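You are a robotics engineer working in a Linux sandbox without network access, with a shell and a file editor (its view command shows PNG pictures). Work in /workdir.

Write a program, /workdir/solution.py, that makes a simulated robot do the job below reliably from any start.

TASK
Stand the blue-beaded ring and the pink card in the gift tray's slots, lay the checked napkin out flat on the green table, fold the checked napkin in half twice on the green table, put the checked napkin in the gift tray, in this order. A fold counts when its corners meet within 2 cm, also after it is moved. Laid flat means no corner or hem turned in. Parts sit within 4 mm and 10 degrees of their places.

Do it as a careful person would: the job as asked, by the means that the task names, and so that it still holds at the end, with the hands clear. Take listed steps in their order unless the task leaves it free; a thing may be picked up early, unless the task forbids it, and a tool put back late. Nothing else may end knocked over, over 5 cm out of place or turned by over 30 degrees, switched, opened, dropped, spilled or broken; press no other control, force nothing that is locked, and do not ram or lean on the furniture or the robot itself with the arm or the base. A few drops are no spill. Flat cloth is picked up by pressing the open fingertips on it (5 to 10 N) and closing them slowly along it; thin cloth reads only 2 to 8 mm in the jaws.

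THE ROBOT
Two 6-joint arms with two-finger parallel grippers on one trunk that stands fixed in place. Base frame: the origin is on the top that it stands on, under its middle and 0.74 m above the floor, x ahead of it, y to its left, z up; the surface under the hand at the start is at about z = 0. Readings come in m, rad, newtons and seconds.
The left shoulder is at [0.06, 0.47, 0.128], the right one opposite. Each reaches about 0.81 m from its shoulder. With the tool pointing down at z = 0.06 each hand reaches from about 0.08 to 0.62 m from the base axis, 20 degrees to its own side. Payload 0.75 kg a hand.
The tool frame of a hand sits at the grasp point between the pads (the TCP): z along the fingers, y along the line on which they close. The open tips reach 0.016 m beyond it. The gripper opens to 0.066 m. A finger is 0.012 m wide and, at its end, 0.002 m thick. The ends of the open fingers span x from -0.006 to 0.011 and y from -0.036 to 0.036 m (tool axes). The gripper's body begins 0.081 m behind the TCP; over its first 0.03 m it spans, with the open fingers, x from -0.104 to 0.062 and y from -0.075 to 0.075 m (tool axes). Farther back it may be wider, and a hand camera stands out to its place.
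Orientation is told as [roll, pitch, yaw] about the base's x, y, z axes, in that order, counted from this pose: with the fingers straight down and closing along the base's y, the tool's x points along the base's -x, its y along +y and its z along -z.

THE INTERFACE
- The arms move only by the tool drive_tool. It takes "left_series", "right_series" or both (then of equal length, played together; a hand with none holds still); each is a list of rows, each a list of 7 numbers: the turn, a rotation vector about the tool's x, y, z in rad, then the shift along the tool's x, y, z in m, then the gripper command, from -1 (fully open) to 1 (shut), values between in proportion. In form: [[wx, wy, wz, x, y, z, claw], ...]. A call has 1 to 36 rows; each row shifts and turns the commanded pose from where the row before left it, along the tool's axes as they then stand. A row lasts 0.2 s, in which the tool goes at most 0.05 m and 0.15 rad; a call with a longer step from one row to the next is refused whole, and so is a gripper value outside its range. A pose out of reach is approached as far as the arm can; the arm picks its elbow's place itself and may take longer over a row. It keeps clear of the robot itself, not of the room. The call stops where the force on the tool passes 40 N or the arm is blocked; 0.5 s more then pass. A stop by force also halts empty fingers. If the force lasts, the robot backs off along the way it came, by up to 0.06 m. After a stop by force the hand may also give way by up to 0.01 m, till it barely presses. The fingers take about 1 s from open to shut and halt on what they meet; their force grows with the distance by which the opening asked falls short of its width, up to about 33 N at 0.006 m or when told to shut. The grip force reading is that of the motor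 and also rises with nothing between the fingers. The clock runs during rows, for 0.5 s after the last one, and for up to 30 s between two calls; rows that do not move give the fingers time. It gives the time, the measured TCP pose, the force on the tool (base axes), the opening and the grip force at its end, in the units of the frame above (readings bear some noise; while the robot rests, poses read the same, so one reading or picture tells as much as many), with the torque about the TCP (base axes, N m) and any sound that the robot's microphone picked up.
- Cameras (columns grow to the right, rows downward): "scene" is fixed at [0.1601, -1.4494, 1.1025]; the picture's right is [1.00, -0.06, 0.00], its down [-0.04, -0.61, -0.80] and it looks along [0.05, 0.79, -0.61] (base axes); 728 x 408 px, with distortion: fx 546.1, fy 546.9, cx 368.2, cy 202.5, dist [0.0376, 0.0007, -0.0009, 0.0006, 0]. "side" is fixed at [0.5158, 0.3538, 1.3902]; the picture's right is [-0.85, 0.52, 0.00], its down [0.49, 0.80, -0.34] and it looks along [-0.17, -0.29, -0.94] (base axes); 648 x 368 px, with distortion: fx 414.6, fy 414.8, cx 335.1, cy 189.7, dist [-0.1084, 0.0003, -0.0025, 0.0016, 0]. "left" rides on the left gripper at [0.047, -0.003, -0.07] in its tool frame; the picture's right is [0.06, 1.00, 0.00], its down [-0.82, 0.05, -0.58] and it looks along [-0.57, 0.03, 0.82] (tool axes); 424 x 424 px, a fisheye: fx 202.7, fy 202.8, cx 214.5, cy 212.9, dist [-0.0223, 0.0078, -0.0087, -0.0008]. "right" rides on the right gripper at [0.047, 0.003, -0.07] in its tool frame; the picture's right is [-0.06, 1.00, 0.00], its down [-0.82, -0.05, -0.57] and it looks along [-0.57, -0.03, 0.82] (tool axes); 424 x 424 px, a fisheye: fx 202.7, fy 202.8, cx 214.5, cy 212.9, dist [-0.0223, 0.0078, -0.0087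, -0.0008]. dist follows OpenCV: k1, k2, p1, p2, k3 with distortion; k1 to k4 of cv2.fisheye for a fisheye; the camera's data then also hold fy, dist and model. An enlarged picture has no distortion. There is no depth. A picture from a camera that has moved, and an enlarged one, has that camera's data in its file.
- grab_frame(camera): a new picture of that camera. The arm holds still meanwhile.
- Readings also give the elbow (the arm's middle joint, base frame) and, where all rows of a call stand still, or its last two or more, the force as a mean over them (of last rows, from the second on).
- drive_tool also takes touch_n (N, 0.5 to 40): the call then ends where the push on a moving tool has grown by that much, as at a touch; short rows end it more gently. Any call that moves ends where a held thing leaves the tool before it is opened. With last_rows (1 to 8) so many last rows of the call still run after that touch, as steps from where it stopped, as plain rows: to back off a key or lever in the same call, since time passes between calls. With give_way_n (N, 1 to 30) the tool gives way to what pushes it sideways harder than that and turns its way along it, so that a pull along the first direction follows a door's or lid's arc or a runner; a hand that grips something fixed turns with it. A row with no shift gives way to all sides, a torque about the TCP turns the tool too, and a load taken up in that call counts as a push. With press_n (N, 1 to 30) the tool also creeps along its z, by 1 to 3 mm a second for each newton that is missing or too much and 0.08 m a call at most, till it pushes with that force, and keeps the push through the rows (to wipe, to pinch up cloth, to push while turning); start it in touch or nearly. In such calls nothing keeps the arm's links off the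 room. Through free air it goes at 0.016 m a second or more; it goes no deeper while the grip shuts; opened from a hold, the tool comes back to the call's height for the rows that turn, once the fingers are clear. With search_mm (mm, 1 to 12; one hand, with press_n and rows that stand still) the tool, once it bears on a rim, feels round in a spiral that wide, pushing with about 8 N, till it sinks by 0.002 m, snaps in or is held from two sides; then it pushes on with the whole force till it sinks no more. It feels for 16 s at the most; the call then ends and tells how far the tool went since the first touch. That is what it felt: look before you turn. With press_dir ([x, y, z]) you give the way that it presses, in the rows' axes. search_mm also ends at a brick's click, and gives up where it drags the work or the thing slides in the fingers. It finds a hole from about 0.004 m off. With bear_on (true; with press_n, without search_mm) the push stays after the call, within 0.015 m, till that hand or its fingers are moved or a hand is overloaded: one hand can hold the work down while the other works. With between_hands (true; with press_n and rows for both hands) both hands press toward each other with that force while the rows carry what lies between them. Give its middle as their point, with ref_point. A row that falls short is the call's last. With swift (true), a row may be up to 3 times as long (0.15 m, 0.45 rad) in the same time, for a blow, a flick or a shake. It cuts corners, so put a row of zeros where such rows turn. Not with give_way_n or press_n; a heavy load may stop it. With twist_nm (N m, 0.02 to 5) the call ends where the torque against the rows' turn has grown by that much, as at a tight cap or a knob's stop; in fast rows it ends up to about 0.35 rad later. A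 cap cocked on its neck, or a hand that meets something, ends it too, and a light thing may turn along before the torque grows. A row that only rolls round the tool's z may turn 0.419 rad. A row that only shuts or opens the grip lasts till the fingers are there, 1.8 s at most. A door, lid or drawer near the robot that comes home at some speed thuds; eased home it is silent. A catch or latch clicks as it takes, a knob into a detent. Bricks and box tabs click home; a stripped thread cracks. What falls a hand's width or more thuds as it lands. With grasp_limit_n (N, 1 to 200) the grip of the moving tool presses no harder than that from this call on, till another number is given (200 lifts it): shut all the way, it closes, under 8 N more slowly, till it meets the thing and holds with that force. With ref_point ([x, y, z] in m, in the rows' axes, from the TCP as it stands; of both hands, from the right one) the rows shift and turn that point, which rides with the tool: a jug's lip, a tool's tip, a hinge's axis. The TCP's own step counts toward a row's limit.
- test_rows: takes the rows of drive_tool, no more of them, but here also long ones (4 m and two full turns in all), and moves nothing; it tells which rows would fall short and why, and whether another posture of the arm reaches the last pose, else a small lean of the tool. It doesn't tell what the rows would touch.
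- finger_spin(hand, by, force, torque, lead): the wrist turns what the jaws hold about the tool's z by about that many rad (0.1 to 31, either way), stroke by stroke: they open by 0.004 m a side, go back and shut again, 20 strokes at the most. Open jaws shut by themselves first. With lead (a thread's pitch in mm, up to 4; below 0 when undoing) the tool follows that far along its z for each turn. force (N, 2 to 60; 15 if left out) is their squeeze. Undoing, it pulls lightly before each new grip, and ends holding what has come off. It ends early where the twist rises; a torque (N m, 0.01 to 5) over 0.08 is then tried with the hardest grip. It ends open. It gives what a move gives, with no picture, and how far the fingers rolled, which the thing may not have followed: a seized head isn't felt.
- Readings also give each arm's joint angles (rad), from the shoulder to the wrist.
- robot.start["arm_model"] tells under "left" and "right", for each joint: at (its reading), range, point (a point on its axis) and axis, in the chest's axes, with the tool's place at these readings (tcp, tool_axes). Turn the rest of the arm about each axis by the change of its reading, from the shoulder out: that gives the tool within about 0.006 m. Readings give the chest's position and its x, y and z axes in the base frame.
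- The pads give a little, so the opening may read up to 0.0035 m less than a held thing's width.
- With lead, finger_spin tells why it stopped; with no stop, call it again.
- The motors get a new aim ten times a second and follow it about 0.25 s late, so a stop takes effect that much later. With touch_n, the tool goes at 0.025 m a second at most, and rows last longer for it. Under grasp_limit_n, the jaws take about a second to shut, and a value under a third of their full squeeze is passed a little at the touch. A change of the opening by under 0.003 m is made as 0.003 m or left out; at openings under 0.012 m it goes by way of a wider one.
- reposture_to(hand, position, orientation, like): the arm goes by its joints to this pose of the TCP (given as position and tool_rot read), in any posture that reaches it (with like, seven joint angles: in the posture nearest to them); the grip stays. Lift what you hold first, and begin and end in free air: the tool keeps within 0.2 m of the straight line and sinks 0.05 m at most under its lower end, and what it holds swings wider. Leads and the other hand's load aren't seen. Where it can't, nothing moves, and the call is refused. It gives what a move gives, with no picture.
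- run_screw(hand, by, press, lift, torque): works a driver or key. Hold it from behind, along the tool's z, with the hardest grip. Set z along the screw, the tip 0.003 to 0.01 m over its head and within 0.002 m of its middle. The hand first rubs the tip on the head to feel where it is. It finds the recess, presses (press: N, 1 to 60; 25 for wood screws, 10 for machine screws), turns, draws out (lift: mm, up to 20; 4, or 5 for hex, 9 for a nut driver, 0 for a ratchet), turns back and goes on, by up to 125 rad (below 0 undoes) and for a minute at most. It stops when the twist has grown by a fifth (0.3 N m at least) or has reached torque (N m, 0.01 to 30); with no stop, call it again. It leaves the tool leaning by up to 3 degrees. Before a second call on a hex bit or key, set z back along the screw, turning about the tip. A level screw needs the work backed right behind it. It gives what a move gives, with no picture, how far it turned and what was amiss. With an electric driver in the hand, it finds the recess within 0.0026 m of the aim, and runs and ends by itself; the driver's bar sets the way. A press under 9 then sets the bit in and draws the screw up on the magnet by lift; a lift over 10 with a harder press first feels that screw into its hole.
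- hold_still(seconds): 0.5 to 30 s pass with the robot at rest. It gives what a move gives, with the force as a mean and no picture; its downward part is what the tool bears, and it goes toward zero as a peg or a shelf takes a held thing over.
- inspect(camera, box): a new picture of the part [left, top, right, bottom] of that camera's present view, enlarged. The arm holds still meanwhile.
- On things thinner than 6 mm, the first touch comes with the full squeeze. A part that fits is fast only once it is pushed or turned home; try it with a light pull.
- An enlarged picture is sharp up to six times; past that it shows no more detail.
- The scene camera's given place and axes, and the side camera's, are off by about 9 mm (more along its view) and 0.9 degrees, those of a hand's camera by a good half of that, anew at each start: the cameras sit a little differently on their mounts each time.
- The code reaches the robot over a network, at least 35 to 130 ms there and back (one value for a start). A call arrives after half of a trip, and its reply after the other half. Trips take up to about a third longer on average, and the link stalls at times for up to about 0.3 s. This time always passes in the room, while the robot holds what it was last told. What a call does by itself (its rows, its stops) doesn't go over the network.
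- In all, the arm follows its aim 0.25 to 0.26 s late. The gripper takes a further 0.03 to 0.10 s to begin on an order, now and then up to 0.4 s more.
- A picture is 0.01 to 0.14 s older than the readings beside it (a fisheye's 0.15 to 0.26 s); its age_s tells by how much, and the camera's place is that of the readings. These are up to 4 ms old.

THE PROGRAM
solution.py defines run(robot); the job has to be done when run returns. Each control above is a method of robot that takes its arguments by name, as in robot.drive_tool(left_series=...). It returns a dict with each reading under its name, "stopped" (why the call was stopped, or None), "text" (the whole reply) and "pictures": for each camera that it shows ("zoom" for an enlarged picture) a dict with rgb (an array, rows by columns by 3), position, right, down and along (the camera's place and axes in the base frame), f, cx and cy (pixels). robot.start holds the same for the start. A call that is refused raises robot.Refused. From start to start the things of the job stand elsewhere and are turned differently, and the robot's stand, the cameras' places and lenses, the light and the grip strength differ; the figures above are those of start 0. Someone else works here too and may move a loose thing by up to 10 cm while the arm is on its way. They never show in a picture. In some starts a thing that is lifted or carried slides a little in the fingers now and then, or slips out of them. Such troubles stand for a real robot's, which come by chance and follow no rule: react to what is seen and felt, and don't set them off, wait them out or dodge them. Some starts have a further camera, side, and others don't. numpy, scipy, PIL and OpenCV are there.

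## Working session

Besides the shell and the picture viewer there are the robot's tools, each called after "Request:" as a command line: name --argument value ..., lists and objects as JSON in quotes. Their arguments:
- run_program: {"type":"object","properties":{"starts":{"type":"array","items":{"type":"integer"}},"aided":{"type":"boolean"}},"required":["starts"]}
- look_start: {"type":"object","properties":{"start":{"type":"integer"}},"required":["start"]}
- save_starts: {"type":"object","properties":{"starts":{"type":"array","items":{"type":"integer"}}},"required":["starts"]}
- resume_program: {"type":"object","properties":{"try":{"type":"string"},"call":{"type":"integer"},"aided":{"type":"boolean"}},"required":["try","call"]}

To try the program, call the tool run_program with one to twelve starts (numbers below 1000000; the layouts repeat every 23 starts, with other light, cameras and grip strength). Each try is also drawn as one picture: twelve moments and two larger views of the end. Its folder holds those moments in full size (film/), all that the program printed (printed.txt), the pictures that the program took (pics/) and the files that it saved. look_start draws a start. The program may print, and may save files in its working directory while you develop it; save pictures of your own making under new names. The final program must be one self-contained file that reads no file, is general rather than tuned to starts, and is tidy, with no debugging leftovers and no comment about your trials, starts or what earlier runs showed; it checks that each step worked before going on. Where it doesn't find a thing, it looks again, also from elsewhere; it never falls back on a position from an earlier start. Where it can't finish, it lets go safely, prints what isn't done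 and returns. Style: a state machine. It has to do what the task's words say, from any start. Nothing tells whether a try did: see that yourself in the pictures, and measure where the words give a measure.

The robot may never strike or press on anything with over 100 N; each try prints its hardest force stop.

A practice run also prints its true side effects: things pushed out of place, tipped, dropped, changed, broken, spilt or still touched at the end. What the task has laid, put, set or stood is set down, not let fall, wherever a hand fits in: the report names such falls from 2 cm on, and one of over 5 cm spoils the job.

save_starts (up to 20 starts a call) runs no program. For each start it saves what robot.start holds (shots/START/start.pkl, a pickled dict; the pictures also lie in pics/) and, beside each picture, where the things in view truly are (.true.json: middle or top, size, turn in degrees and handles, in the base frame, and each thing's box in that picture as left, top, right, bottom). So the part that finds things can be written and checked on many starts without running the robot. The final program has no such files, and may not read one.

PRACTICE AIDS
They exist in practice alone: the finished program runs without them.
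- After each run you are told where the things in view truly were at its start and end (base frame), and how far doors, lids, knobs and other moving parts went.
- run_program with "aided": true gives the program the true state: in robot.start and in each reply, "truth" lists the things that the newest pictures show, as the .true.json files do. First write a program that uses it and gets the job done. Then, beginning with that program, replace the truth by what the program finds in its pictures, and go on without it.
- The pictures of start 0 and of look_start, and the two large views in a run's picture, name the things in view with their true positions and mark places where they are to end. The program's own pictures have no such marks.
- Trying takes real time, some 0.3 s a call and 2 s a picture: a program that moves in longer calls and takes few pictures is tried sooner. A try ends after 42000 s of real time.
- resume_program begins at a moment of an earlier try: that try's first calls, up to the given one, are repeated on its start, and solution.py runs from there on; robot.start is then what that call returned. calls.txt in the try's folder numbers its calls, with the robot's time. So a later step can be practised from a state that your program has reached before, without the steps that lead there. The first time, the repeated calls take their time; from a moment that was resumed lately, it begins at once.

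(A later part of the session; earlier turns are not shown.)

```bash
cd /workdir; cat src/c_picture.py src/d_calib.py
```

```text
from b_arm import *

# ---------------------------------------------------------------------------- pictures


class View:
    """A hand camera's lens at a pose: maps between points and pixels."""

    def __init__(self, data, pose):
        self.p, self.R = pose
        self.focal = np.array([data["f"], data.get("fy", data["f"])])
        self.centre = np.array([data["cx"], data["cy"]])
        self.fisheye = data["dist"] if data.get("model") == "fisheye" else None

    def stretch(self, angle):
        k, a = self.fisheye, np.minimum(angle * angle, 1.7)
        return 1 + a * (k[0] + a * (k[1] + a * (k[2] + a * k[3])))

    def project(self, points):
        c = (np.asarray(points, float) - self.p) @ self.R
        if self.fisheye is None:
            return c[..., :2] / np.maximum(c[..., 2:], 1e-6) * self.focal + self.centre
        angle = np.arctan2(norm(c[..., :2]), c[..., 2])
        return unit(c[..., :2]) * (angle * self.stretch(angle))[..., None] * self.focal + self.centre

    def rays(self, pixels):
        xy = (np.asarray(pixels, float) - self.centre) / self.focal
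        if self.fisheye is None:
            return unit(np.concatenate([xy, np.ones_like(xy[..., :1])], -1)) @ self.R.T
        angle = radius = norm(xy)
        for _ in range(8):
            angle = radius / self.stretch(angle)
        return np.concatenate([unit(xy) * np.sin(angle)[..., None], np.cos(angle)[..., None]], -1) @ self.R.T

    def on_level(self, pixels, z):
        """Where the pixels' rays meet the level z; far away for rays that miss it."""
        rays = self.rays(pixels)
        return self.p + rays * ((z - self.p[2]) / np.minimum(rays[..., 2], -1e-3))[..., None]


class Picture:
    """A hand camera's picture, its colours told relative to the green of the table."""

    def __init__(self, arm, data, green=None):
        self.arm, self.data, self.width = arm, data, arm.gap
        self.q = arm.joints_of(compose(camera_pose(data), inverse(arm.mount)), arm.q)
        rgb = ndimage.gaussian_filter(data["rgb"].astype(np.float32), (0.7, 0.7, 0)) + 2
        self.green = table_green(rgb) if green is None else green
        self.rgb = rgb / self.green.astype(np.float32)
        self.light = self.rgb[..., 1]
        self.red = np.log(self.rgb[..., 0] / self.light)
        self.blue = np.log(self.rgb[..., 2] / self.light)

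    def view(self, errors=None):
        return View(self.data, self.arm.camera_at(self.q, errors))

    def view_from_tool(self, errors=None):
        return View(self.data, self.arm.mount_with(self.arm.errors if errors is None else errors))

    def shows(self, pixels):
        height, width = self.light.shape
        inside = (pixels > 3).all(-1) & (pixels < [width - 4, height - 4]).all(-1)
        if self.data.get("model") == "fisheye":
            inside &= norm(pixels - [self.data["cx"], self.data["cy"]]) < 0.485 * width
        return inside


def table_green(rgb):
    rgb = rgb[::3, ::3].reshape(-1, 3)
    red, blue = np.log(rgb[:, 0] / rgb[:, 1]), np.log(rgb[:, 2] / rgb[:, 1])
    green = (rgb[:, 1] > 70) & (blue < -0.1) & (blue > -0.48) & (red > -0.25) & (red < -0.45 * blue - 0.1)
    return np.median(rgb[green if green.any() else slice(None)], axis=0)


def sample(image, pixels):
    return ndimage.map_coordinates(image, [pixels[..., 1], pixels[..., 0]], order=1, mode="nearest")


def pixels_of(mask):
    return np.argwhere(mask)[:, ::-1].astype(float)


def blobs(mask, least):
    """The connected parts of a mask with at least so many pixels, largest first."""
    labels, count = ndimage.label(mask)
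    sizes = np.bincount(labels.ravel(), minlength=count + 1)[1:]
    return [labels == i + 1 for i in np.argsort(-sizes) if sizes[i] >= least]


Outline = namedtuple("Outline", "points along outward")


def straight_outline(a, b, outward, count, trim=0.08):
    t = np.linspace(trim, 1 - trim, count)[:, None]
    return Outline(a + (b - a) * t, np.tile(unit(b - a), (count, 1)), np.tile(outward, (count, 1)))


def joined(outlines):
    return Outline(*(np.concatenate(part) for part in zip(*outlines)))


Edges = namedtuple("Edges", "pixels normals step")


def find_edges(view, outline, image, reach):
    """Next to each point of an outline, the place where the image rises most steeply outward."""
    start = view.project(outline.points)
    along = unit(view.project(outline.points + 1e-4 * outline.along) - start)
    normals = along[:, ::-1] * [-1, 1]
    normals *= np.sign(((view.project(outline.points + 1e-4 * outline.outward) - start) * normals).sum(1))[:, None]
    offsets = np.arange(-reach - 4, reach + 4.01, 0.5)
    profile = sample(image, start[:, None] + normals[:, None] * offsets[:, None])
    rise = profile[:, 6:] - profile[:, :-6]
    rows, best = np.arange(len(start))[:, None], np.argmax(rise[:, 5:-5], axis=1)[:, None] + 5
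    around = np.arange(-5, 6)
    weights = np.maximum(rise[rows, best + around] - rise[rows, best] / 2, 0)
    offset = offsets[best[:, 0] + 3] + 0.5 * (weights @ around) / np.maximum(weights.sum(1), 1e-9)
    return Edges(start + normals * offset[:, None], normals, rise[rows, best][:, 0])


def edge_misses(view, points, edges):
    return ((view.project(points) - edges.pixels) * edges.normals).sum(1)


def tempered(misses, tolerance):
    """Misses scaled down where they are far beyond a tolerance, so that strays count little in a fit."""
    return np.sign(misses) * tolerance * np.sqrt(np.log1p((misses / tolerance) ** 2))
from c_picture import *

# ---------------------------------------------------------------------------- calibration

TRAY_SIZE = np.array([0.300, 0.250])        # its first side runs from the napkin's bed to the slots
TRAY_RIM = 0.0285                           # height of the rounded rim's outline


def finger_outline(width):
    """Edges of both fingers as their own camera sees them, in the tool frame."""
    edges = [([0.0085, 0.0026, 0.0163], [0.0170, 0.0198, -0.025], [0, 1, 1], 8, 0.1),
             ([0.0085, 0.0001, 0.0163], [-0.0011, 0.0001, 0.0163], [0, -1, 1], 4, 0.25),
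             ([-0.0011, 0.0001, 0.0163], [-0.0180, 0.0047, -0.030], [-1, -1, 0], 10, 0.1)]
    return joined(straight_outline((a - TIP + Y * width / 2) * mirror, (b - TIP + Y * width / 2) * mirror,
                                   mirror * outward, count, trim)
                  for mirror in (np.array([1, 1, 1]), np.array([1, -1, 1]))
                  for a, b, outward, count, trim in edges)


def fit_camera_to_fingers(pictures):
    """Shift an arm's camera till the fingers lie where its pictures show them; returns their edges."""
    first, arm = pictures[0], pictures[0].arm
    backlit = np.minimum(np.percentile([p.light for p in pictures], 80, axis=0), 0.7)
    outline = finger_outline(first.width)
    blurred = ndimage.gaussian_filter(backlit, 2.0)
    view = first.view_from_tool(np.zeros_like(arm.errors))
    steps = np.arange(-0.018, 0.0181, 0.0015)
    shifts = np.array(list(itertools.product(steps, repeat=3)))[:, None]
    contrast = sum(sign * sample(blurred, view.project(outline.points + sign * 0.0012 * outline.outward - shifts))
                   for sign in (1, -1))
    arm.errors[11:14] = shifts[np.argmax(contrast.sum(1)), 0]
    for reach in (5, 2):
        edges = find_edges(first.view_from_tool(), outline, backlit, reach)

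        def misses(mount):
            view = first.view_from_tool(np.r_[arm.errors[:11], mount])
            return np.r_[edge_misses(view, outline.points, edges) / 0.2, mount / Arm.SPREAD[11:]]

        arm.errors[11:] = least_squares(misses, arm.errors[11:], loss="soft_l1", x_scale=0.005).x
    return first, outline.points, edges


def table_outline(table):
    """The table's four edges; table holds its yaw and how far each edge lies along its normal."""
    normals = [heading(table[0] + k * np.pi / 2) for k in range(4)]
    corners = [normals[k] * table[1 + k] + normals[k - 1] * table[1 + (k - 1) % 4] for k in range(4)]
    return joined(straight_outline(corners[k], corners[(k + 1) % 4], normals[k], 40, 0.02) for k in range(4))


def tray_outline(tray):
    """The tray's rim; tray holds its x, y and yaw. Outward is away from the table's green."""
    corners = rectangle(tray, tray[2], TRAY_SIZE + 0.0008, TRAY_RIM)
    return joined(straight_outline(corners[k], corners[(k + 1) % 4], heading(tray[2] + (k + 1) * np.pi / 2), 16)
                  for k in range(4))


def green_edges(picture, outline, reach):
    """Edges where the table's green ends, and which of them are clearly seen."""
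    view = picture.view()
    edges = find_edges(view, outline, picture.red, reach)
    near = edges.pixels[:, None] + edges.normals[:, None] * np.arange(-4, 5)[:, None]
    clear = (edges.step > 0.05) & (sample(picture.light, near).min(1) > 0.42) & picture.shows(edges.pixels)
    clear &= (np.abs(sample(picture.red, near[:, 0])) < 0.04) & (np.abs(sample(picture.blue, near[:, 0])) < 0.05)
    return edges, clear


def tray_edges(picture, tray, reach):
    outline = tray_outline(tray)
    edges, clear = green_edges(picture, outline, reach)
    return edges, clear & (((picture.view().p - outline.points) * outline.outward).sum(1) > 0.01)


def is_table(picture):
    return (np.abs(picture.red) < 0.05) & (np.abs(picture.blue) < 0.06) & (picture.light > 0.3)


def is_navy(picture):
    return (picture.blue > 0.6) & (picture.light < 0.7) & (picture.light > 0.15)


def is_pink(picture):
    return (picture.red > 0.65) & (picture.blue > 0.3) & (picture.light > 0.2)


def guess_table(pictures):
    """Rough edges of the table, from how far its green reaches in the pictures."""
    seen = [p.view().on_level(pixels_of(ndimage.binary_erosion(is_table(p), iterations=2))[::5], 0)
            for p in pictures]
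    table = [0.0]
    for k in range(4):
        normal = heading(k * np.pi / 2)
        reaches = []
        for picture, points in zip(pictures, seen):
            camera = picture.view().p
            points = points[norm(points - camera) < 3 * camera[2]]
            if len(points) > 100:
                reaches.append(np.percentile(points @ normal, 99.7))
        table.append(np.sort(reaches)[-2:].mean())
    return np.array(table)


def guess_tray(pictures):
    """Rough x, y and yaw of the tray, from the picture that shows its two slotted blocks best."""
    best, tray = 0, None
    for picture in pictures:
        view = picture.view()
        found = [[view.on_level(pixels_of(blob), 0.03) for blob in blobs(mask, 60)[:4]]
                 for mask in (is_navy(picture), is_pink(picture))]
        for navy, pink in itertools.product(*found):
            areas = [cv2.contourArea(cv2.convexHull(block[:, :2].astype(np.float32))) for block in (navy, pink)]
            a, b = navy.mean(0), pink.mean(0)
            score = min(len(navy), len(pink)) / (0.1 + abs(norm(a - b) - 0.115) / 0.01)
            if 0.08 < norm(a - b) < 0.15 and min(areas) > 0.002 and max(areas) < 0.007 and score > best:
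                yaw = bearing(a - b) - np.pi / 2
                best, tray = score, np.r_[((a + b) / 2 - 0.122 * heading(yaw))[:2], yaw]
    return tray


def fit_tray(pictures, tray):
    """Fit the tray's x, y and yaw to its rim; also returns the share of the rim's outer side that agrees."""
    for reach in (14, 7, 3):
        seen = [(picture.view(), *tray_edges(picture, tray, reach)) for picture in pictures]

        def misses(x):
            return np.concatenate([edge_misses(view, tray_outline(x).points, edges)[clear] for view, edges, clear in seen])

        tray = least_squares(lambda x: np.r_[tempered(misses(x), reach / 4), (x - tray) / 0.05], tray).x
    outline = tray_outline(tray)
    facing = sum((((view.p - outline.points) * outline.outward).sum(1) > 0.01).sum() for view, _, _ in seen)
    return tray, (np.abs(misses(tray)) < 1.5).sum() / max(facing, 16)


def calibrate(arms, pictures, tray):
    """Fit the arms' errors, the table's edges and the tray's place to the pictures.

    Returns the table, the tray and the typical miss in pixels."""
    fingers = [fit_camera_to_fingers([p for p in pictures if p.arm is arm]) for arm in arms]
    size = len(Arm.SPREAD)
    x = np.r_[np.concatenate([arm.errors for arm in arms]), guess_table(pictures), tray]
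    prior = np.r_[np.zeros(2 * size), x[2 * size:]]
    spread = np.r_[Arm.SPREAD, Arm.SPREAD, [0.1] * 8]

    def split(x):
        return {arms[0]: x[:size], arms[1]: x[size:2 * size]}, x[2 * size:-3], x[-3:]

    def misses(x):
        errors, table, tray = split(x)
        points = np.r_[table_outline(table).points, tray_outline(tray).points]
        parts = [edge_misses(p.view(errors[p.arm]), points[clear], edges) / 0.5 for p, clear, edges in seen]
        parts += [edge_misses(p.view_from_tool(errors[p.arm]), tips, edges) / 0.15 for p, tips, edges in fingers]
        return np.r_[tempered(np.concatenate(parts), tolerance), (x - prior) / spread]

    for reach, tolerance in ((24, 8), (14, 4), (7, 2), (3, 1), (2, 1)):
        errors, table, tray = split(x)
        seen = []
        for picture in pictures:
            found, clear = zip(green_edges(picture, table_outline(table), reach), tray_edges(picture, tray, reach))
            clear = np.concatenate(clear)
            seen.append((picture, clear, Edges(*(np.concatenate(part)[clear] for part in zip(*found)))))
        fit = least_squares(misses, x, x_scale=spread, max_nfev=6)
        x = fit.x
        errors, table, tray = split(x)
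        for arm in arms:
            arm.errors = errors[arm].copy()
    count = sum(clear.sum() for _, clear, _ in seen)
    return table, tray, 0.5 * np.median(np.abs(fit.fun[:count]))
```

```bash
cd /workdir; cat src/e_body.py src/f_map.py
```

```text
from d_calib import *

# ---------------------------------------------------------------------------- motion

ROW_SHIFT, ROW_TURN, ROWS = 0.038, 0.125, 36    # longest row that is planned, and rows in a call
CEILING = 0.075                                 # hands that travel keep above this
ARM_BASE = np.array([0.1, 0.08])                # radius and height of the room that an arm's base takes

Box = namedtuple("Box", "centre yaw size top")
Choice = namedtuple("Choice", "cost pose q")


def box_distance(box, points):
    local = (points - at_height(box.centre, 0)) @ rot(box.yaw * Z)
    return outside(np.abs(local) - [box.size[0] / 2, box.size[1] / 2, box.top])


class Room:
    """What the arms have to keep clear of. Walls may rise from the table's far and left edges."""

    def __init__(self, shoulders):
        self.shoulders = shoulders
        self.table = np.array([0.0, 0.72, 0.57, 0.07, 0.6])
        self.frames, self.homes = {}, {}    # of the loose things: where they are, and where they were first grasped
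        self.boxes = {"mast": Box(-0.02 * X, 0.0, (0.09, 0.045), 1.0),
                      "mast's foot": Box(np.zeros(3), 0.0, (0.1, 0.1), 0.1)}

    def distance(self, points, skip=()):
        """How far points are from the walls and the things on the table."""
        gaps = [self.table[1 + k] - 0.005 - points @ heading(self.table[0] + k * np.pi / 2) for k in (0, 1)]
        gaps += [drum_distance(shoulder, ARM_BASE, points) for shoulder in self.shoulders]
        return np.min(gaps + [box_distance(box, points) for name, box in self.boxes.items() if name not in skip], axis=0)

    def on_table(self, points):
        """How far points are inside the table's edges."""
        return np.min([self.table[1 + k] - points @ heading(self.table[0] + k * np.pi / 2) for k in range(4)], axis=0)

    def clearance(self, balls, floor=0.0, skip=()):
        """Least gap of an arm's balls to the room; its fingers may touch the table, but no raised floor."""
        centres, radii = balls
        above = (centres[:, 2] - radii - floor)[:None if floor else Arm.SOLID]
        return min((self.distance(centres, skip) - radii).min(), above.min())


def gap_between(balls, others):
    return (norm(balls[0][:, None] - others[0]) - balls[1][:, None] - others[1]).min()


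class Body:
    """Moves both arms by poses that the hands truly are to have, and takes pictures."""

    def __init__(self, robot):
        self.robot = robot
        self.left, self.right = self.arms = [Arm(robot.start, name) for name in ("left", "right")]
        self.room = Room([arm.shoulder for arm in self.arms])
        self.greens = {}

    def other(self, arm):
        return self.right if arm is self.left else self.left

    def note(self, reply):
        for arm in self.arms:
            arm.read(reply)
        return reply

    def synchronise(self, arm):
        """Make the arm's commanded pose known, by sending it to where it is."""
        p, R = arm.reading
        turn = Rotation.from_matrix(R @ DOWN).as_euler("xyz")
        arm.take_reading_as_command()
        self.note(self.robot.reposture_to(hand=arm.name, position=(p - R @ TIP).tolist(),
                                          orientation=turn.tolist(), like=np.insert(arm.q, 2, 0.0).tolist()))

    def clearance(self, postures, floor=0.0, skip=()):
        """Least gap of the arms at these joint angles to the room and to the other arm."""
        balls = {arm: arm.balls(postures.get(arm, arm.goal)) for arm in self.arms}
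        gaps = [self.room.clearance(balls[arm], floor, skip) for arm in postures]
        return min(gaps if "arms" in skip else gaps + [gap_between(*balls.values()) - 0.01])

    def ranked(self, arm, poses, costs=None, skip=()):
        """Those poses that the arm has reach and room for, with their cost and joint angles, easiest first."""
        choices = []
        for pose, cost in zip(poses, np.zeros(len(poses)) if costs is None else costs):
            q = arm.solve(pose)
            room = -1 if q is None else self.room.clearance(arm.balls(q), skip=skip)
            if room > 0.003:
                cost += (np.exp(-room / 0.015) + np.exp(-arm.margin(q) / 0.15) + 0.5 * (1 + pose.R[2, 2])
                         + 0.05 * norm(q - arm.goal) + 0.03 * q[5] ** 2)
                choices.append(Choice(cost, pose, q))
        return sorted(choices, key=lambda choice: choice.cost)

    def play(self, tracks, free=True, **options):
        """Run tracks, each a list of joint angles and openings; a short one waits at its end."""
        series = {arm: [] for arm in tracks}
        for i in range(max(len(track) for track in tracks.values())):
            steps = {arm: (arm.command, *arm.order(*track[min(i, len(track) - 1)])) for arm, track in tracks.items()}
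            parts = max(rows_between(old, new, 0.047, 0.145) for old, new, _ in steps.values())
            for arm, (old, new, claw) in steps.items():
                poses = [blend(old, new, k / parts) for k in range(parts + 1)]
                series[arm] += [drive_row(a, b, claw) for a, b in zip(poses, poses[1:])]
        for first in range(0, max(map(len, series.values())), ROWS):
            reply = self.note(self.robot.drive_tool(
                **{arm.name + "_series": rows[first:first + ROWS] for arm, rows in series.items()}, **options))
            if reply["stopped"] or "approached as far as" in reply["text"]:
                for arm in tracks:
                    arm.push = np.zeros(3)
                    arm.berth += 0.005 * ("the robot's body" in reply["text"])
                    self.synchronise(arm)
                why = reply["stopped"] or "a row fell short"
                raise Lost(why) if "left the tool" in why else Stopped(why)
        for arm in tracks if free else ():
            arm.learn()

    def plan(self, paths, starts, step=ROW_SHIFT, skip=()):
        """Joint angles, row by row, that take the hands in straight lines through equally long lists of poses."""
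        corners = {arm: [arm.pose_at(starts[arm])] + list(path) for arm, path in paths.items()}
        least = min(0.0, self.clearance(starts, skip=skip) - 0.002)
        rows = [starts]
        for k in range(min(map(len, paths.values()))):
            count = max(rows_between(*corner[k:k + 2], step, ROW_TURN) for corner in corners.values())
            for t in np.arange(1, count + 1) / count:
                poses = {arm: blend(*corner[k:k + 2], t) for arm, corner in corners.items()}
                rows.append({arm: arm.solve(pose, rows[-1][arm]) for arm, pose in poses.items()})
                if any(q is None for q in rows[-1].values()) or self.clearance(rows[-1], skip=skip) < least:
                    raise NoWay(f"no way through {[pose.p.round(2).tolist() for pose in poses.values()]}")
        return {arm: [row[arm] for row in rows[1:]] for arm in paths}

    def run(self, plans, widths=None, rest=0, **options):
        self.play({arm: [(q, (widths or {}).get(arm, arm.width)) for q in plan + plan[-1:] * rest]
                   for arm, plan in plans.items()}, **options)

    def follow(self, paths, step=ROW_SHIFT, skip=(), **options):
        self.run(self.plan(paths, {arm: arm.goal for arm in paths}, step, skip), **options)

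    def move(self, poses, **options):
        self.follow({arm: [pose] for arm, pose in poses.items()}, **options)

    def swing(self, stops):
        """Joint angles, row by row, that pass through these postures with each joint at an even pace."""
        rows = []
        for a, b in zip(stops, stops[1:]):
            ways = [[arm.pose_at(q) for q in np.linspace(a[arm], b[arm], 7)] for arm in a]
            pace = max(max(norm(v.p - u.p) / ROW_SHIFT, norm(rotvec(v.R @ u.R.T)) / ROW_TURN)
                       for way in ways for u, v in zip(way, way[1:]))
            count = max(1, int(np.ceil(6 * pace)))
            rows += [{arm: a[arm] + (b[arm] - a[arm]) * (i + 1) / count for arm in a} for i in range(count)]
        return rows

    def detours(self, starts, ends):
        """Lists of postures to pass through, the simplest first."""
        def raised(postures, by):
            found = {arm: arm.solve(arm.upright(pose.p + by * Z, yaw_of(pose.R)), q)
                     for arm, q in postures.items() for pose in [arm.pose_at(q)]}
            return {arm: postures[arm] if q is None else q for arm, q in found.items()}

        yield []
        for by in (0.06, 0.15):
            first, last = raised(starts, by), raised(ends, by)
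            yield from ([first], [last], [first, last])
            for arm in starts if len(starts) > 1 else ():
                yield [first, {**first, arm: last[arm]}, last]
        aside = {arm: np.r_[arm.parked[:5], (starts[arm][5] + ends[arm][5]) / 2] for arm in starts}
        for arm in starts:
            yield [first, {**first, arm: aside[arm]}, {**last, arm: aside[arm]}, last]
        yield [first, aside, last]
        rng = np.random.default_rng(0)
        for _ in range(60):
            via = {arm: (first[arm] + last[arm]) / 2 + rng.normal(0, 0.35, 6) * [1, 1, 1, 0.5, 1, 1] for arm in starts}
            if all(arm.margin(q) > 0 for arm, q in via.items()):
                yield from ([via], [first, via, last])

    def travel(self, postures, widths=None, rest=1, skip=()):
        """Take the arms to these joint angles by a way that is well clear of everything."""
        starts = {arm: arm.goal for arm in postures}
        at_start, at_end = (self.clearance(stop, CEILING, skip) - 0.003 for stop in (starts, postures))
        for vias in self.detours(starts, postures):
            rows = self.swing([starts, *vias, postures])
            if all(self.clearance(row, CEILING, skip) > min(0.02, at_start + 0.003 * i,
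                                                            at_end + 0.003 * (len(rows) - 1 - i))
                   for i, row in enumerate(rows)):
                return self.run({arm: [row[arm] for row in rows] for arm in postures}, widths, rest)
        raise NoWay("no free way for the arms")

    def alone(self, arm, q):
        """Postures for this arm at q, with the other one out of the way."""
        return {arm: q, self.other(arm): self.other(arm).parked}

    def settle(self, poses, tolerance=0.001, tries=3, skip=()):
        """Move in free air, and correct till the fingertips are within a tolerance."""
        for _ in range(tries):
            poses = {arm: pose for arm, pose in poses.items() if norm(arm.pose.p - pose.p) > tolerance}
            if poses:
                self.move(poses, rest=1, skip=skip)

    def bear_down(self, arms, force):
        """From just above, lower the fingertips till they sink no more, and press with this force."""
        for arm in arms:
            arm.push = -force * Z
        for _ in range(10):
            heights = {arm: arm.pose.p[2] for arm in arms}
            self.play({arm: [(arm.goal, arm.width)] * 2 for arm in arms}, free=False)
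            arms = [arm for arm in arms if heights[arm] - arm.pose.p[2] > 0.0008]
            if not arms:
                return
            for arm in arms:
                sunk = shifted(arm.chain(arm.goal)[0], (arm.pose.p[2] - heights[arm]) * Z)
                arm.goal = arm.invert(sunk, arm.goal)[0]
        raise Trouble("the fingertips found nothing to bear on")

    def grip(self, widths, pace=None, **options):
        """Set the openings; with a pace, by about so much in each row."""
        count = 1 if pace is None else max(1, int(max(abs(w - arm.width) for arm, w in widths.items()) / pace))
        self.play({arm: [(arm.goal + 0.0003 * ((count - 1 - i) % 2), arm.width + (w - arm.width) * (i + 1) / count)
                         for i in range(count)] for arm, w in widths.items()}, free=False, **options)

    def look(self, arm):
        data = self.robot.grab_frame(camera=arm.name)["pictures"][arm.name]
        return Picture(arm, data, self.greens.get(arm))

    def zoom(self, arm, point, radius):
        """An enlarged picture of a ball around a point."""
        view = View(self.robot.start["pictures"][arm.name], arm.camera_at(arm.q))
        half = view.focal[0] * min(np.arctan2(radius, norm(point - view.p)), 0.64)
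        box = np.clip(view.project(point) + [[-half], [half]], 0, 2 * view.centre.min())
        data = self.robot.inspect(camera=arm.name, box=[int(v) for v in box.ravel()])["pictures"]["zoom"]
        return Picture(arm, data, self.greens.get(arm))


# Tips' x, y (toward the arm's own side) and z, the tool's yaw (inward) and lean, and the lean's bearing.
SURVEY = {"left": [(0.38, 0.33, 0.24, 0.3, 0.0, 0.3), (0.33, 0.34, 0.18, -0.9, 0.0, 0.0),
                   (0.36, 0.25, 0.16, 0.9, -0.3, 0.9), (0.30, 0.22, 0.20, 2.3, -0.1, 0.9),
                   (0.24, 0.12, 0.17, 2.6, 0.2, 2.0), (0.33, 0.00, 0.20, 1.5, 0.35, 1.2),
                   (0.42, -0.08, 0.15, 1.3, 0.75, 1.0), (0.27, -0.12, 0.16, 1.0, 0.7, 1.2)],
          "right": [(0.36, 0.16, 0.22, 0.9, 0.3, 0.9), (0.27, 0.14, 0.17, 2.4, 0.0, 0.9),
                    (0.26, 0.36, 0.24, 0.0, -0.2, 0.5), (0.38, 0.30, 0.14, -0.7, 0.0, 0.0),
                    (0.31, 0.32, 0.17, 0.9, -0.35, 0.6), (0.45, 0.36, 0.19, 0.1, -0.1, 0.3),
                    (0.33, 0.42, 0.20, -1.4, 0.2, -0.8), (0.42, 0.42, 0.13, 2.0, 0.3, 1.5)]}


def survey(body, higher):
    """Pictures of the table from a round of postures, raised by so much."""
    pictures = []
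    for stop in zip(*(SURVEY[arm.name] for arm in body.arms)):
        postures = {}
        for arm, (x, y, z, yaw, lean, toward) in zip(body.arms, stop):
            postures[arm] = arm.solve(Pose(np.array([x, arm.side * y, z + higher]),
                                           attitude(-arm.side * yaw, lean, -arm.side * toward)))
        body.travel(postures, widths=dict.fromkeys(body.arms, OPEN))
        pictures += [body.look(arm) for arm in body.arms]
    return pictures
from f_things import *

# ---------------------------------------------------------------------------- the napkin, seen from above

SIDE = 0.34                 # of the napkin
BITE = 0.046                # the jaws' opening for a pinch

Corner = namedtuple("Corner", "index p outward angle true")
Grip = namedtuple("Grip", "p across")       # where to pinch, and the bearing along which the jaws close
Hem = namedtuple("Hem", "merit grips")


def checks(image, mask):
    """For each cell a number whose angle is four times that of the checks, and whose size is up to one."""
    def blur(values, width, order=0):
        return ndimage.gaussian_filter(values.astype(np.float32), width, order)

    image = (image - blur(image * mask, 5) / np.maximum(blur(mask, 5), 1e-3)) * mask
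    saddle = blur(image, 2, (0, 2)) - blur(image, 2, (2, 0)) + 2j * blur(image, 2, (1, 1))
    return mask * saddle ** 2 / np.maximum(blur(np.abs(saddle) ** 2, 4), 1e-4)


def fit_line(points):
    """A point on the line through these points, and its direction from the first toward the last."""
    direction = np.linalg.svd(points - points.mean(0), full_matrices=False)[2][0]
    return points.mean(0), direction * np.sign(direction @ (points[-1] - points[0]))


def crossing(first, second):
    (a, u), (b, v) = first, second
    return a + u * np.cross(b - a, v)[2] / np.cross(u, v)[2]


class TopView:
    """The napkin as several pictures show it, laid onto a grid at the height of a level."""

    CELL = 0.002

    def __init__(self, pictures, room, level=0.002, centre=(0.37, 0.02), size=(0.8, 1.25)):
        self.origin = at_height(np.asarray(centre[:2]) - np.asarray(size) / 2, level)
        points = self.points(np.moveaxis(np.indices((np.array(size) / self.CELL).astype(int))[::-1], 0, -1))
        total, cloth, weave = (np.zeros(points.shape[:2], kind) for kind in (float, float, complex))
        bed = box_distance(room.boxes["bed"], points) < 0.005
        self.rgb = np.zeros(points.shape)  # dev
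        for picture in pictures:
            view = picture.view()
            pixels = view.project(points)
            blue, red = sample(picture.blue, pixels), sample(picture.red, pixels)
            free = in_sight(picture, points) & (sample(picture.light, pixels) > 0.25)
            weight = np.minimum(ndimage.distance_transform_edt(free) / 10, 1) ** 2
            weight *= (view.p[2] / norm(points - view.p)) ** 4 / norm(points - view.p) ** 2
            share = np.clip((red + 0.5 * blue) / 0.195, 0, 1) * (blue > red)
            share[bed] = ndimage.binary_closing(blue - red > 0.25, np.ones((9, 9)))[bed]
            total += weight
            cloth += weight * share
            weave += weight * checks(blue - red, ndimage.binary_erosion(free & (share > 0.5)))
            self.rgb += weight[..., None] * np.stack([sample(picture.rgb[..., k], pixels) for k in range(3)], -1)  # dev
        seen = total > 0.02
        total = np.maximum(total, 1e-9)
        self.rgb /= total[..., None]  # dev
        self.share, self.weave = cloth / total, weave / total
        self.bare = ndimage.binary_dilation(seen & (self.share < 0.5), iterations=3) * 1.0
        cloth = ndimage.binary_opening(seen & (room.distance(points, ["bed"]) > 0) & (self.share >= 0.5))
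        found = blobs(ndimage.binary_fill_holes(cloth), 500)
        if not found:
            raise Unseen("the napkin is not in view")
        self.mask = max(found, key=lambda blob: np.abs(self.weave[blob]).sum())
        self.depth = (ndimage.distance_transform_edt(self.mask) - 0.5) * self.CELL
        self.cloth = self.points(pixels_of(self.mask))
        self.area, self.middle = len(self.cloth) * self.CELL ** 2, self.cloth.mean(0)
        self.outline = self.trace()

    def points(self, cells):
        return self.origin + self.CELL * np.concatenate([cells[..., ::-1], 0 * cells[..., :1]], -1)

    def cells(self, points):
        return (np.asarray(points) - self.origin)[..., 1::-1] / self.CELL

    def trace(self):
        """Points round the napkin, a cell apart and counter-clockwise."""
        fine = cv2.resize(ndimage.gaussian_filter(self.mask.astype(np.float32), 0.7), None, fx=3, fy=3) > 0.5
        contour = max(cv2.findContours(fine.astype(np.uint8), cv2.RETR_EXTERNAL, cv2.CHAIN_APPROX_NONE)[0], key=len)
        points = ndimage.gaussian_filter1d(self.points((contour[:, 0] - 1) / 3), 2, axis=0, mode="wrap")
        along = np.r_[0, np.cumsum(norm(np.diff(points, axis=0)))]
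        return np.array([np.interp(np.arange(0, along[-1], self.CELL), along, c) for c in points.T]).T

    def at(self, index):
        return self.outline[np.asarray(index) % len(self.outline)]

    def grain(self, point, radius=0.018):
        """Bearing of the checks round a point, up to quarter turns, and how plain it is."""
        weave = self.weave[self.mask][norm(self.cloth - point) < radius]
        return -np.angle(weave.sum()) / 4, abs(weave.sum()) / max(np.abs(weave).sum(), 1e-9)

    def corners(self, span=13):
        """The outline's convex corners; true ones are square, with both sides along the checks."""
        index = np.arange(len(self.outline))
        back, on = (unit(self.at(index + k * span) - self.at(index + k * 2)) for k in (-1, 1))
        turn = np.arctan2(np.cross(-back, on)[:, 2], (-back * on).sum(1))
        corners = []
        for i in np.flatnonzero((turn > 0.5) & (turn == ndimage.maximum_filter1d(turn, span, mode="wrap"))):
            sides = [fit_line(self.at(i + k * np.arange(3, span + 1))) for k in (-1, 1)]
            p, inward = crossing(*sides), unit(sides[0][1] + sides[1][1])
            p = p if norm(p - self.at(i)) < 0.008 else self.at(i)
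            angle = np.arccos(np.clip(sides[0][1] @ sides[1][1], -1, 1))
            grain, plain = self.grain(p + 0.025 * inward)
            askew = abs(wrap(bearing(inward) + np.pi / 4 - grain, np.pi / 2))
            square = np.exp(-((angle - 1.52) / 0.35) ** 2 - (askew / 0.3) ** 2) * min(1, 0.4 + plain)
            pointed = 0.6 * np.clip((1.3 - angle) / 0.3, 0, 1)
            if sample(self.bare, self.cells(self.at(i + np.arange(-span, span + 1)))).min() > 0.5:
                corners.append(Corner(i, p, -inward, angle, max(square, pointed)))
        return corners

    def has_room(self, grip):
        """Whether both open fingertips would stand on the cloth."""
        tips = [grip.p + a * BITE / 2 * heading(grip.across) + b * 0.006 * heading(grip.across + np.pi / 2)
                for a in (1, -1) for b in (1, -1)]
        return sample(self.depth, self.cells(tips)).min() > 0.003

    def grip_across(self, indices):
        """The first grip across the outline, at one of these places, that has room."""
        for i in indices:
            inward = np.cross(Z, fit_line(self.at(i + np.arange(-4, 13) * np.sign(indices[-1] - indices[0])))[1])
            inward *= np.sign(indices[-1] - indices[0])
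            grip = Grip(self.at(i) + (BITE / 2 + 0.008) * inward, bearing(inward))
            if self.has_room(grip):
                return grip
        return None

    def straight_run(self, corner, sense, corners):
        """The places of the outline from a corner on, for as long as it runs about straight."""
        run = corner.index + sense * np.arange(int(1.06 * SIDE / self.CELL))
        for end in range(20, len(run)):
            points = self.at(run[:end]) - corner.p
            if np.abs(np.cross(unit(points[-1]), points)[:, 2]).max() > 0.008 + 0.04 * norm(points[-1]):
                break
        last = [(k, other) for other in corners for k in range(max(20, end - 20), min(end + 5, len(run)))
                if (run[k] - other.index) % len(self.outline) == 0]
        return (run[:last[0][0] + 1], last[0][1].true) if last else (run[:end - 8], 0.0)

    def hems(self):
        """Straight stretches of the outline to spread the napkin by, the likeliest whole hems first."""
        corners, hems = self.corners(), []
        for corner, sense in itertools.product(corners, (1, -1)):
            run, true = self.straight_run(corner, sense, corners)
            grips = [self.grip_across(ends[4:len(run) // 2]) for ends in (run, run[::-1])]
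            if None in grips or norm(grips[0].p - grips[1].p) < 0.1:
                continue
            a, b = self.at(run[[0, -1]])
            inward = sense * np.cross(Z, unit(b - a))
            grains = [self.grain(p + 0.014 * inward, 0.015)[0] for p in self.at(run[6:-6:8])]
            along = np.mean(np.abs(wrap(np.array(grains) - bearing(b - a), np.pi / 2)) < 0.3)
            short = sum(max(abs((grip.p - end) @ unit(b - a)) - 0.016, 0) for grip, end in zip(grips, (a, b)))
            hems.append(Hem(norm(b - a) / SIDE * (0.4 + along) + 0.5 * (corner.true + true) - 6 * short, grips))
        return sorted(hems, key=lambda hem: -hem.merit)

    def quad(self):
        """The four corners of straight sides fitted to the outline, and how far it strays from them."""
        corners = np.c_[cv2.boxPoints(cv2.minAreaRect(self.outline[:, :2].astype(np.float32))), [self.origin[2]] * 4]
        for _ in range(3):
            along = unit(np.roll(corners, -1, 0) - corners)
            off = np.abs(np.cross(along, self.outline[:, None] - corners)[..., 2])
            inner = norm(self.outline[:, None] - corners).min(1) > 0.012
            points = [self.outline[inner & (off.argmin(1) == k)] for k in range(4)]
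            if min(map(len, points)) < 10:
                return corners, 1.0
            sides = [fit_line(side) for side in points]
            corners = np.array([crossing(sides[k - 1], sides[k]) for k in range(4)])
        return corners, max(off.min(1).max(), 0.7 * norm(self.outline[:, None] - corners).min(0).max())
```

```bash
cd /workdir; cat src/g_cloth.py
```

```text
from f_map import *

# ---------------------------------------------------------------------------- handling the napkin

HOVER = 0.08
TOUCH = 0.005               # height of fingertips that just touch the cloth
DEEP_BITE = 0.048           # the jaws' opening for a pinch through all layers
BENCH = np.array([0.34, 0.0, 0.0])                      # where both hands work with ease
WORK = Box(np.array([0.38, 0.01, 0.0]), 0.0, (0.52, 0.42), 1.0)     # what the napkin sweeps over
V = dict(overshoot=0.0, stroke=0.02, stretch=0.3)  # dev


def overview(body, centre):
    """Look at the table round a point, with each hand that gets near enough."""
    postures, lookers = {arm: arm.parked for arm in body.arms}, []
    for arm in body.arms:
        poses, costs = [], []
        for out, aside, z in itertools.product((0, 0.05, 0.1, 0.17, 0.25, 0.35), (0.14, 0.2), (0.3, 0.34)):
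            near = at_height(centre, z) + arm.side * aside * Y
            tip = near + out * unit(at_height(arm.shoulder - near, 0))
            aim = at_height(centre, 0) + arm.side * 0.05 * Y - tip
            poses.append(Pose(tip, attitude(bearing(tip - arm.shoulder), np.arctan2(norm(aim[:2]), z), bearing(aim))))
            costs.append(2 * norm(aim[:2]))
        for choice in body.ranked(arm, poses, costs):
            if body.clearance({**postures, arm: choice.q}) > 0.02:
                postures[arm] = choice.q
                lookers.append(arm)
                break
    body.travel(postures, widths=dict.fromkeys(body.arms, OPEN))
    return [body.look(arm) for arm in lookers]


def see_napkin(body, near):
    """The napkin from above. It is looked for round a point first, and then all over the table."""
    for place in (near, BENCH, BENCH + 0.33 * Y, BENCH - 0.33 * Y, BENCH - 0.25 * X):
        try:
            top = TopView(overview(body, place), body.room)
        except Unseen:
            continue
        return top if norm(top.middle - place) < 0.12 else TopView(overview(body, top.middle), body.room)
    raise Trouble("the napkin is nowhere to be seen")


def level_choices(body, arm, tip, yaws, costs):
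    """Poses at a point that have both fingertips level, easiest first."""
    out = tip - arm.shoulder
    ways = [(Pose(tip, attitude(yaw, lean)), cost) for yaw, cost in zip(yaws, costs)
            for lean in np.arange(-0.75, 0.76, 0.15) if lean * np.cos(yaw - bearing(out)) > -0.2 or norm(out[:2]) < 0.45]
    return body.ranked(arm, *zip(*ways), skip=["bed"])


def pinch_choices(body, arm, grip, askew=(0, 0.25, -0.25)):
    turns, width = np.tile(askew, 2), arm.width
    arm.width = DEEP_BITE
    choices = level_choices(body, arm, at_height(grip.p, TOUCH),
                            grip.across + np.repeat([0.5, -0.5], len(askew)) * np.pi + turns, 1.5 * np.abs(turns))
    arm.width = width
    return choices


def compatible(body, choices):
    """Pairs of a choice for each hand that keep the arms apart, easiest first."""
    balls = {arm: [arm.balls(choice.q) for choice in choices[arm]] for arm in body.arms}
    pairs = []
    for (a, u), (b, v) in itertools.product(*(zip(choices[arm], balls[arm]) for arm in body.arms)):
        gap = gap_between(u, v) - 0.012
        if gap > 0:
            pairs.append((a.cost + b.cost + np.exp(-gap / 0.02), dict(zip(body.arms, (a, b)))))
    return sorted(pairs, key=lambda pair: pair[0])


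def hovering(arm, pose, height=HOVER):
    above = shifted(pose, height * Z)
    return above if arm.solve(above) is not None else arm.upright(above.p, yaw_of(pose.R))


def holds_cloth(arm):
    return arm.cargo is None and arm.width < 0.001 and arm.gap > 0.0007


def pinch(body, poses, bite=BITE):
    """Pinch the cloth up at these poses."""
    postures = {arm: arm.solve(hovering(arm, poses[arm])) if arm in poses else arm.parked for arm in body.arms}
    body.travel(postures, widths=dict.fromkeys(poses, bite))
    body.move({arm: shifted(pose, 0.01 * Z) for arm, pose in poses.items()}, step=0.025, rest=1, skip=["bed"])
    body.move(poses, step=0.008, rest=1, free=False, skip=["bed"])
    body.bear_down(list(poses), 4)
    LOG('press', poses)
    body.grip(dict.fromkeys(poses, 0.0), pace=0.006)
    LOG('shut', poses)
    for arm in poses:
        arm.push = np.zeros(3)
    body.move({arm: shifted(arm.aim, 0.018 * Z) for arm in poses}, step=0.004, free=False, skip=["bed"])
    LOG('lifted', poses)
    if not all(map(holds_cloth, poses)):
        raise Trouble("a pinch came up empty")


def open_along(body, arms, way, further, width):
    """Open the jaws with the rear fingers staying put, then stroke on along a way."""
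    count = int(width / 0.008)
    paths = {arm: [shifted(arm.aim, way * width / 2 * (i + 1) / count) for i in range(count)] for arm in arms}
    tracks = {arm: [(q, width * (i + 1) / count) for i, q in enumerate(plan)]
              for arm, plan in body.plan(paths, {arm: arm.goal for arm in arms}).items()}
    body.play(tracks, free=False)
    LOG('open', arms)
    if further:
        body.move({arm: shifted(arm.aim, way * further) for arm in arms}, step=0.008, free=False)


def withdraw(body, arms):
    for arm in arms:
        arm.push = np.zeros(3)
    body.follow({arm: [shifted(arm.aim, 0.02 * Z), hovering(arm, arm.aim)] for arm in arms}, step=0.025)


def release(body, arms):
    body.grip(dict.fromkeys(arms, DEEP_BITE), pace=0.008)
    withdraw(body, arms)


def lower_cloth(body, arms):
    """Bring hands that hold the cloth down to the table: straight down, or else toward the bench."""
    for other in set(body.arms) - set(arms):
        body.travel({other: other.parked})
    offset = at_height(BENCH - np.mean([arm.pose.p for arm in arms], axis=0), 0)
    for share in (0.0, 0.5, 1.0):
        try:
            return body.move({arm: arm.upright(at_height(arm.pose.p + share * offset, 0.015), yaw_of(arm.pose.R), 0.3)
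                              for arm in arms}, step=0.025, free=False, skip=["bed"])
        except NoWay:
            continue


def carried(ways, least=0.0, spacing=0.08):
    """Upright poses along equally long lists of points and yaws, one list for each arm."""
    paths = {arm: [] for arm in ways}
    for k in range(len(next(iter(ways.values()))) - 1):
        count = int(max(norm(way[k + 1][0] - way[k][0]) for way in ways.values()) / spacing) + 1
        for arm, way in ways.items():
            (a, u), (b, v) = way[k:k + 2]
            paths[arm] += [arm.upright(a + (b - a) * t, u + (v - u) * t, least) for t in np.arange(1, count + 1) / count]
    return paths


def staleness(point, used):
    """How near a point is to places where pinches led nowhere."""
    return sum(np.exp(-(norm((point - other)[:2]) / 0.035) ** 2) for other in used)


def trail_lines(body, arm):
    """Where the far corner of a trailed napkin may come to lie, and the way it is trailed; best first."""
    x, y, angle = np.array(list(itertools.product(np.arange(0.2, 0.56, 0.03), np.arange(-0.12, 0.13, 0.03),
                                                  np.arange(0, 2 * np.pi, 0.15)))).T
    tails, alongs = np.c_[x, y, 0 * x], np.c_[np.cos(angle), np.sin(angle), 0 * x]
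    covered = (tails[:, None] + np.array([0, 0.13, 0.13, 0.28, 0.28, 0.45])[:, None] * alongs[:, None]
               + np.array([0, 0.11, -0.11, 0.07, -0.07, 0])[:, None] * np.cross(Z, alongs)[:, None])
    cost = (20 * np.maximum(0.035 - body.room.distance(covered).min(1), 0)
            + 8 * np.maximum(norm((covered[:, -1] - arm.shoulder)[:, :2]) - 0.58, 0)
            + 8 * np.maximum(norm((tails - arm.shoulder)[:, :2]) - 0.55, 0)
            + 8 * np.maximum(0.15 - covered[..., 0].min(1), 0) + 4 * norm(tails + 0.08 * alongs - [0.31, 0, 0]))
    return [(tails[i], alongs[i]) for i in np.argsort(cost)[:3]]


def plan_trail(body, top, used):
    """A pinch, and a path that lifts the napkin by it and trails it out across the table."""
    lines = {arm: trail_lines(body, arm) for arm in body.arms}
    for corner in sorted(top.corners(), key=lambda corner: 0.15 * staleness(corner.p - 0.04 * corner.outward, used)
                         - norm(corner.p - top.middle) - 0.1 * corner.true):
        grips = (Grip(corner.p - bite * corner.outward, bearing(corner.outward) + turn)
                 for bite in np.arange(0.03, 0.09, 0.004) for turn in (np.pi / 2, 0))
        grip = next(filter(top.has_room, grips), None)
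        for arm in sorted(body.arms, key=lambda arm: norm(corner.p - arm.shoulder) - 0.2 * arm.side) if grip else ():
            for choice, (tail, along) in itertools.product(pinch_choices(body, arm, grip)[:6], lines[arm]):
                yaw = yaw_of(choice.pose.R)
                last = yaw + wrap(bearing(along) - bearing(corner.outward))
                over = at_height((grip.p + top.middle) / 2, 0.2)
                way = [(at_height(grip.p, 0.03), yaw), (over, yaw), (at_height(top.middle, 0.47), (3 * yaw + last) / 4),
                       (at_height(tail - 0.03 * along, 0.49), last), (at_height(tail + 0.03 * along, 0.4), last),
                       (at_height(tail + 0.4 * along, 0.03), last), (at_height(tail + 0.43 * along, TOUCH + 0.003), last)]
                path = carried({arm: way})
                try:
                    body.plan(path, {arm: choice.q}, 0.08, skip=["arms", "bed"])
                    return {arm: choice.pose}, path
                except NoWay:
                    continue
    raise Trouble("no corner of the napkin is within reach")


class Lay:
    """Lifts the napkin by two points and lays it down behind the hands.

    The hands come down on either side of the point edge, with the cloth trailing toward back. They start
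    run behind that point. So much cloth as hang is below them, and is dragged from its first touch on."""

    def __init__(self, body, choices, middle, turn, edge, back, hang, run, roll=0.0):
        self.body, self.edge, self.back, self.roll = body, edge, back, roll
        self.poses = {arm: choice.pose for arm, choice in choices.items()}
        left, right = (self.poses[arm].p for arm in body.arms)
        self.span, angle, start = norm(left - right), bearing(left - right), (left + right) / 2
        self.yaws = {arm: yaw_of(pose.R) - angle for arm, pose in self.poses.items()}
        self.square, high = angle + turn, 1.25 * hang + 0.025
        aloft = at_height(edge + 0.5 * run * back, high)
        self.up = [(start + 0.02 * Z, angle), (at_height((start + middle) / 2, 0.5 * hang), angle),
                   (at_height((middle + aloft) / 2, high - 0.05), angle + turn / 2), (aloft, self.square)]
        self.down = self.up[-1:] + [(at_height(edge + share * run * back, z), self.square) for share, z in (
            (0.88, high), (0.96, high - 0.01), (0.99, high - 0.025), (1.0, hang + 0.035), (0.985, hang + 0.029),
            (0.95, hang + 0.023), (0.89, hang + 0.013), (0.65, 0.9 * hang), (0.42, 0.68 * hang), (0.2, 0.025 + 0.27 * hang))]
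        plans = body.plan(self.abreast(self.up, self.span), {arm: choice.q for arm, choice in choices.items()}, 0.08)
        self.descent(self.span, {arm: plan[-1] for arm, plan in plans.items()}, 0.08)

    def abreast(self, stops, span):
        """Paths of both hands, a span apart, through a list of their middle and the bearing from right to left."""
        return carried({arm: [(middle + arm.side * span / 2 * heading(angle), self.yaws[arm] + angle)
                              for middle, angle in stops] for arm in self.body.arms}, 0.45 if span < 0.24 else 0.0)

    def descent(self, span, starts, step):
        """Joint angles that lay the cloth down, and end with the leading fingertips on the table."""
        body = self.body
        ends = {arm: level_choices(body, arm, at_height(self.edge, TOUCH + 0.001) + arm.side * span / 2 * heading(self.square),
                                   [self.yaws[arm] + self.square], [0.0]) for arm in body.arms}
        over = V['overshoot'] * (self.roll > 0)
        for _, choices in compatible(body, ends)[:4]:
            paths = self.abreast(self.down, span)
            for arm, choice in choices.items():
                end = Pose(choice.pose.p, rot(self.roll * np.cross(self.back, Z)) @ choice.pose.R)
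                last = ((0.015, 0.022), (-0.004, 0.01)) if not over else ((0.0, 0.04), (-over, 0.03), (-0.6 * over, 0.012))
                paths[arm] += [shifted(end, z * Z + behind * self.back) for behind, z in last] + [end]
            try:
                plans = body.plan(paths, starts, step)
                body.plan({arm: [shifted(path[-1], -(0.047 if self.roll else 0.03) * self.back)] for arm, path in paths.items()},
                          {arm: plan[-1] for arm, plan in plans.items()}, step)
                return plans
            except NoWay:
                continue
        raise NoWay("the hands can't lay the napkin down there")

    def apart(self):
        return norm(self.body.left.pose.p - self.body.right.pose.p)

    def draw_taut(self):
        """Part the hands till the cloth holds them back; returns how far apart they then are."""
        for span in np.arange(self.span + 0.014, 1.3 * SIDE, 0.014):
            self.body.follow(self.abreast(self.up[-1:] * 2, span), step=0.004, free=False)
            if span - self.apart() > 0.008:
                return self.apart()
        raise Trouble("the napkin is not held by both hands")

    def run(self, stretch):
        self.body.follow(self.abreast(self.up, self.span), step=0.033, rest=1)
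        span = self.draw_taut() if stretch else self.span + 0.002
        LOG('taut', self.span, span, self)
        self.body.run(self.descent(span, {arm: arm.goal for arm in self.body.arms}, 0.028), rest=1, free=False)
        LOG('laid')


def first_lay(options):
    """The cheapest of several lays, given by cost and arguments, that the arms can carry out; or None."""
    for _, arguments in sorted(options, key=lambda option: option[0])[:14]:
        try:
            return Lay(*arguments)
        except NoWay:
            continue
    return None


def plan_spread(body, grips, middle):
    """A lay by a hem: toward the robot where the hem can be turned that way, as the hands then have the longer run."""
    options = []
    for ends in (grips, grips[::-1]):
        turn = wrap(np.pi / 2 - bearing(ends[0].p - ends[1].p))
        back = np.sign(np.cross(heading(ends[0].across), ends[0].p - ends[1].p)[2]) * X
        edge, run = (BENCH - 0.115 * X, 0.42) if back[0] > 0 else (BENCH + 0.13 * X, 0.36)
        if abs(turn) < 2.0:
            pairs = compatible(body, {arm: pinch_choices(body, arm, grip)[:14] for arm, grip in zip(body.arms, ends)})
            options += [(cost + 0.3 * abs(turn) - back[0], (body, choices, middle, turn, edge, back, 0.29, run, 0.14))
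                        for cost, choices in pairs[:7]]
    return first_lay(options)


def spread(body, lay):
    """Lift the napkin by a hem, draw it taut and lay it out; returns where the hands let go."""
    pinch(body, lay.poses)
    lay.run(stretch=lay.span < V['stretch'])
    body.bear_down(body.arms, 4)
    ends = [arm.pose.p for arm in body.arms]
    open_along(body, body.arms, -lay.back, V['stroke'], BITE)
    withdraw(body, body.arms)
    return ends


def fold_grips(corners, along, inset):
    """Grips at the middles of those two sides of the napkin that run about along a direction."""
    k = np.argmax(np.abs(unit(np.roll(corners, -1, 0) - corners)[:2] @ along))
    a, b, c, d = np.roll(corners, -k, 0)
    first, second = (a + b) / 2, (c + d) / 2
    inward = unit(second - first)
    return [Grip(first + inset * inward, bearing(b - a)), Grip(second - inset * inward, bearing(c - d))]


def plan_fold(body, grips, middle, edges, back, run):
    options = []
    for ends in (grips, grips[::-1]):
        turn = wrap(bearing(back) + np.pi / 2 - bearing(ends[0].p - ends[1].p), np.pi)
        pairs = compatible(body, {arm: pinch_choices(body, arm, grip, [0])[:14] for arm, grip in zip(body.arms, ends)})
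        options += [(cost + 0.3 * k, (body, choices, middle, turn, edge, back, 0.146, run))
                    for cost, choices in pairs[:3] for k, edge in enumerate(edges)]
    return first_lay(options)


def fold(body, lay, stroke):
    """Lift the napkin by the middles of two sides, so that it hangs in halves, and lay it down so."""
    pinch(body, lay.poses, DEEP_BITE)
    lay.run(stretch=False)
    body.settle({arm: shifted(arm.aim, 0.003 * Z) for arm in body.arms}, 0.0015, 1)
    open_along(body, body.arms, -lay.back, stroke, 0.03)
    withdraw(body, body.arms)


def folds_of(top):
    """How often the napkin is neatly folded in half, to judge by its outline; None if it is not neat."""
    corners, strays = top.quad()
    sides = norm(np.roll(corners, -1, 0) - corners)
    long, short = sorted((sides[::2], sides[1::2]), key=lambda pair: -pair.sum())
    whole, half = (0.322, 0.36), (0.15, 0.181)
    for folds, ranges in enumerate(((whole, whole), (whole, half), (half, half))):
        if strays < 0.011 and all(low < pair.min() and pair.max() < high for pair, (low, high) in zip((long, short), ranges)):
            return folds
    return None


def lies_in(top, bed):
    """Whether the folded napkin lies within the tray's bed, no larger than it was."""
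    size = cv2.minAreaRect(top.outline[:, :2].astype(np.float32))[1]
    return box_distance(bed._replace(top=1.0), top.outline).max() < -0.002 and 0.11 < min(size) and max(size) < 0.19


def stow(body, corners, bed):
    """Pinch the folded napkin at its last fold, and draw it over the tray's rim onto the bed."""
    arm, forward = body.right, heading(bed.yaw - np.pi / 2)
    k = np.argmax((np.roll(corners, -1, 0) + corners) @ forward)
    a, b = np.roll(corners, -k, 0)[:2]
    grip = Grip((a + b) / 2 + 0.026 * np.cross(Z, unit(b - a)), bearing(b - a))
    for choice in pinch_choices(body, arm, grip, [0])[:6]:
        yaw = yaw_of(choice.pose.R)
        last = yaw + wrap(bed.yaw - grip.across, np.pi)
        way = [(at_height(grip.p, 0.025), yaw), (at_height(grip.p + 0.05 * forward, 0.06), yaw)] + [
            (at_height(bed.centre + along * forward, z), last)
            for along, z in ((-0.08, 0.06), (-0.005, 0.055), (0.055, 0.018), (0.06, 0.011))]
        path = carried({arm: way})
        try:
            body.plan(path, {arm: choice.q}, 0.08, skip=["arms", "bed"])
        except NoWay:
            continue
        pinch(body, {arm: choice.pose}, DEEP_BITE)
        body.follow(path, step=0.02, free=False, skip=["bed"])
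        body.bear_down([arm], 3)
        return release(body, [arm])
    raise NoWay("the folded napkin can't be brought to the tray from there")
```

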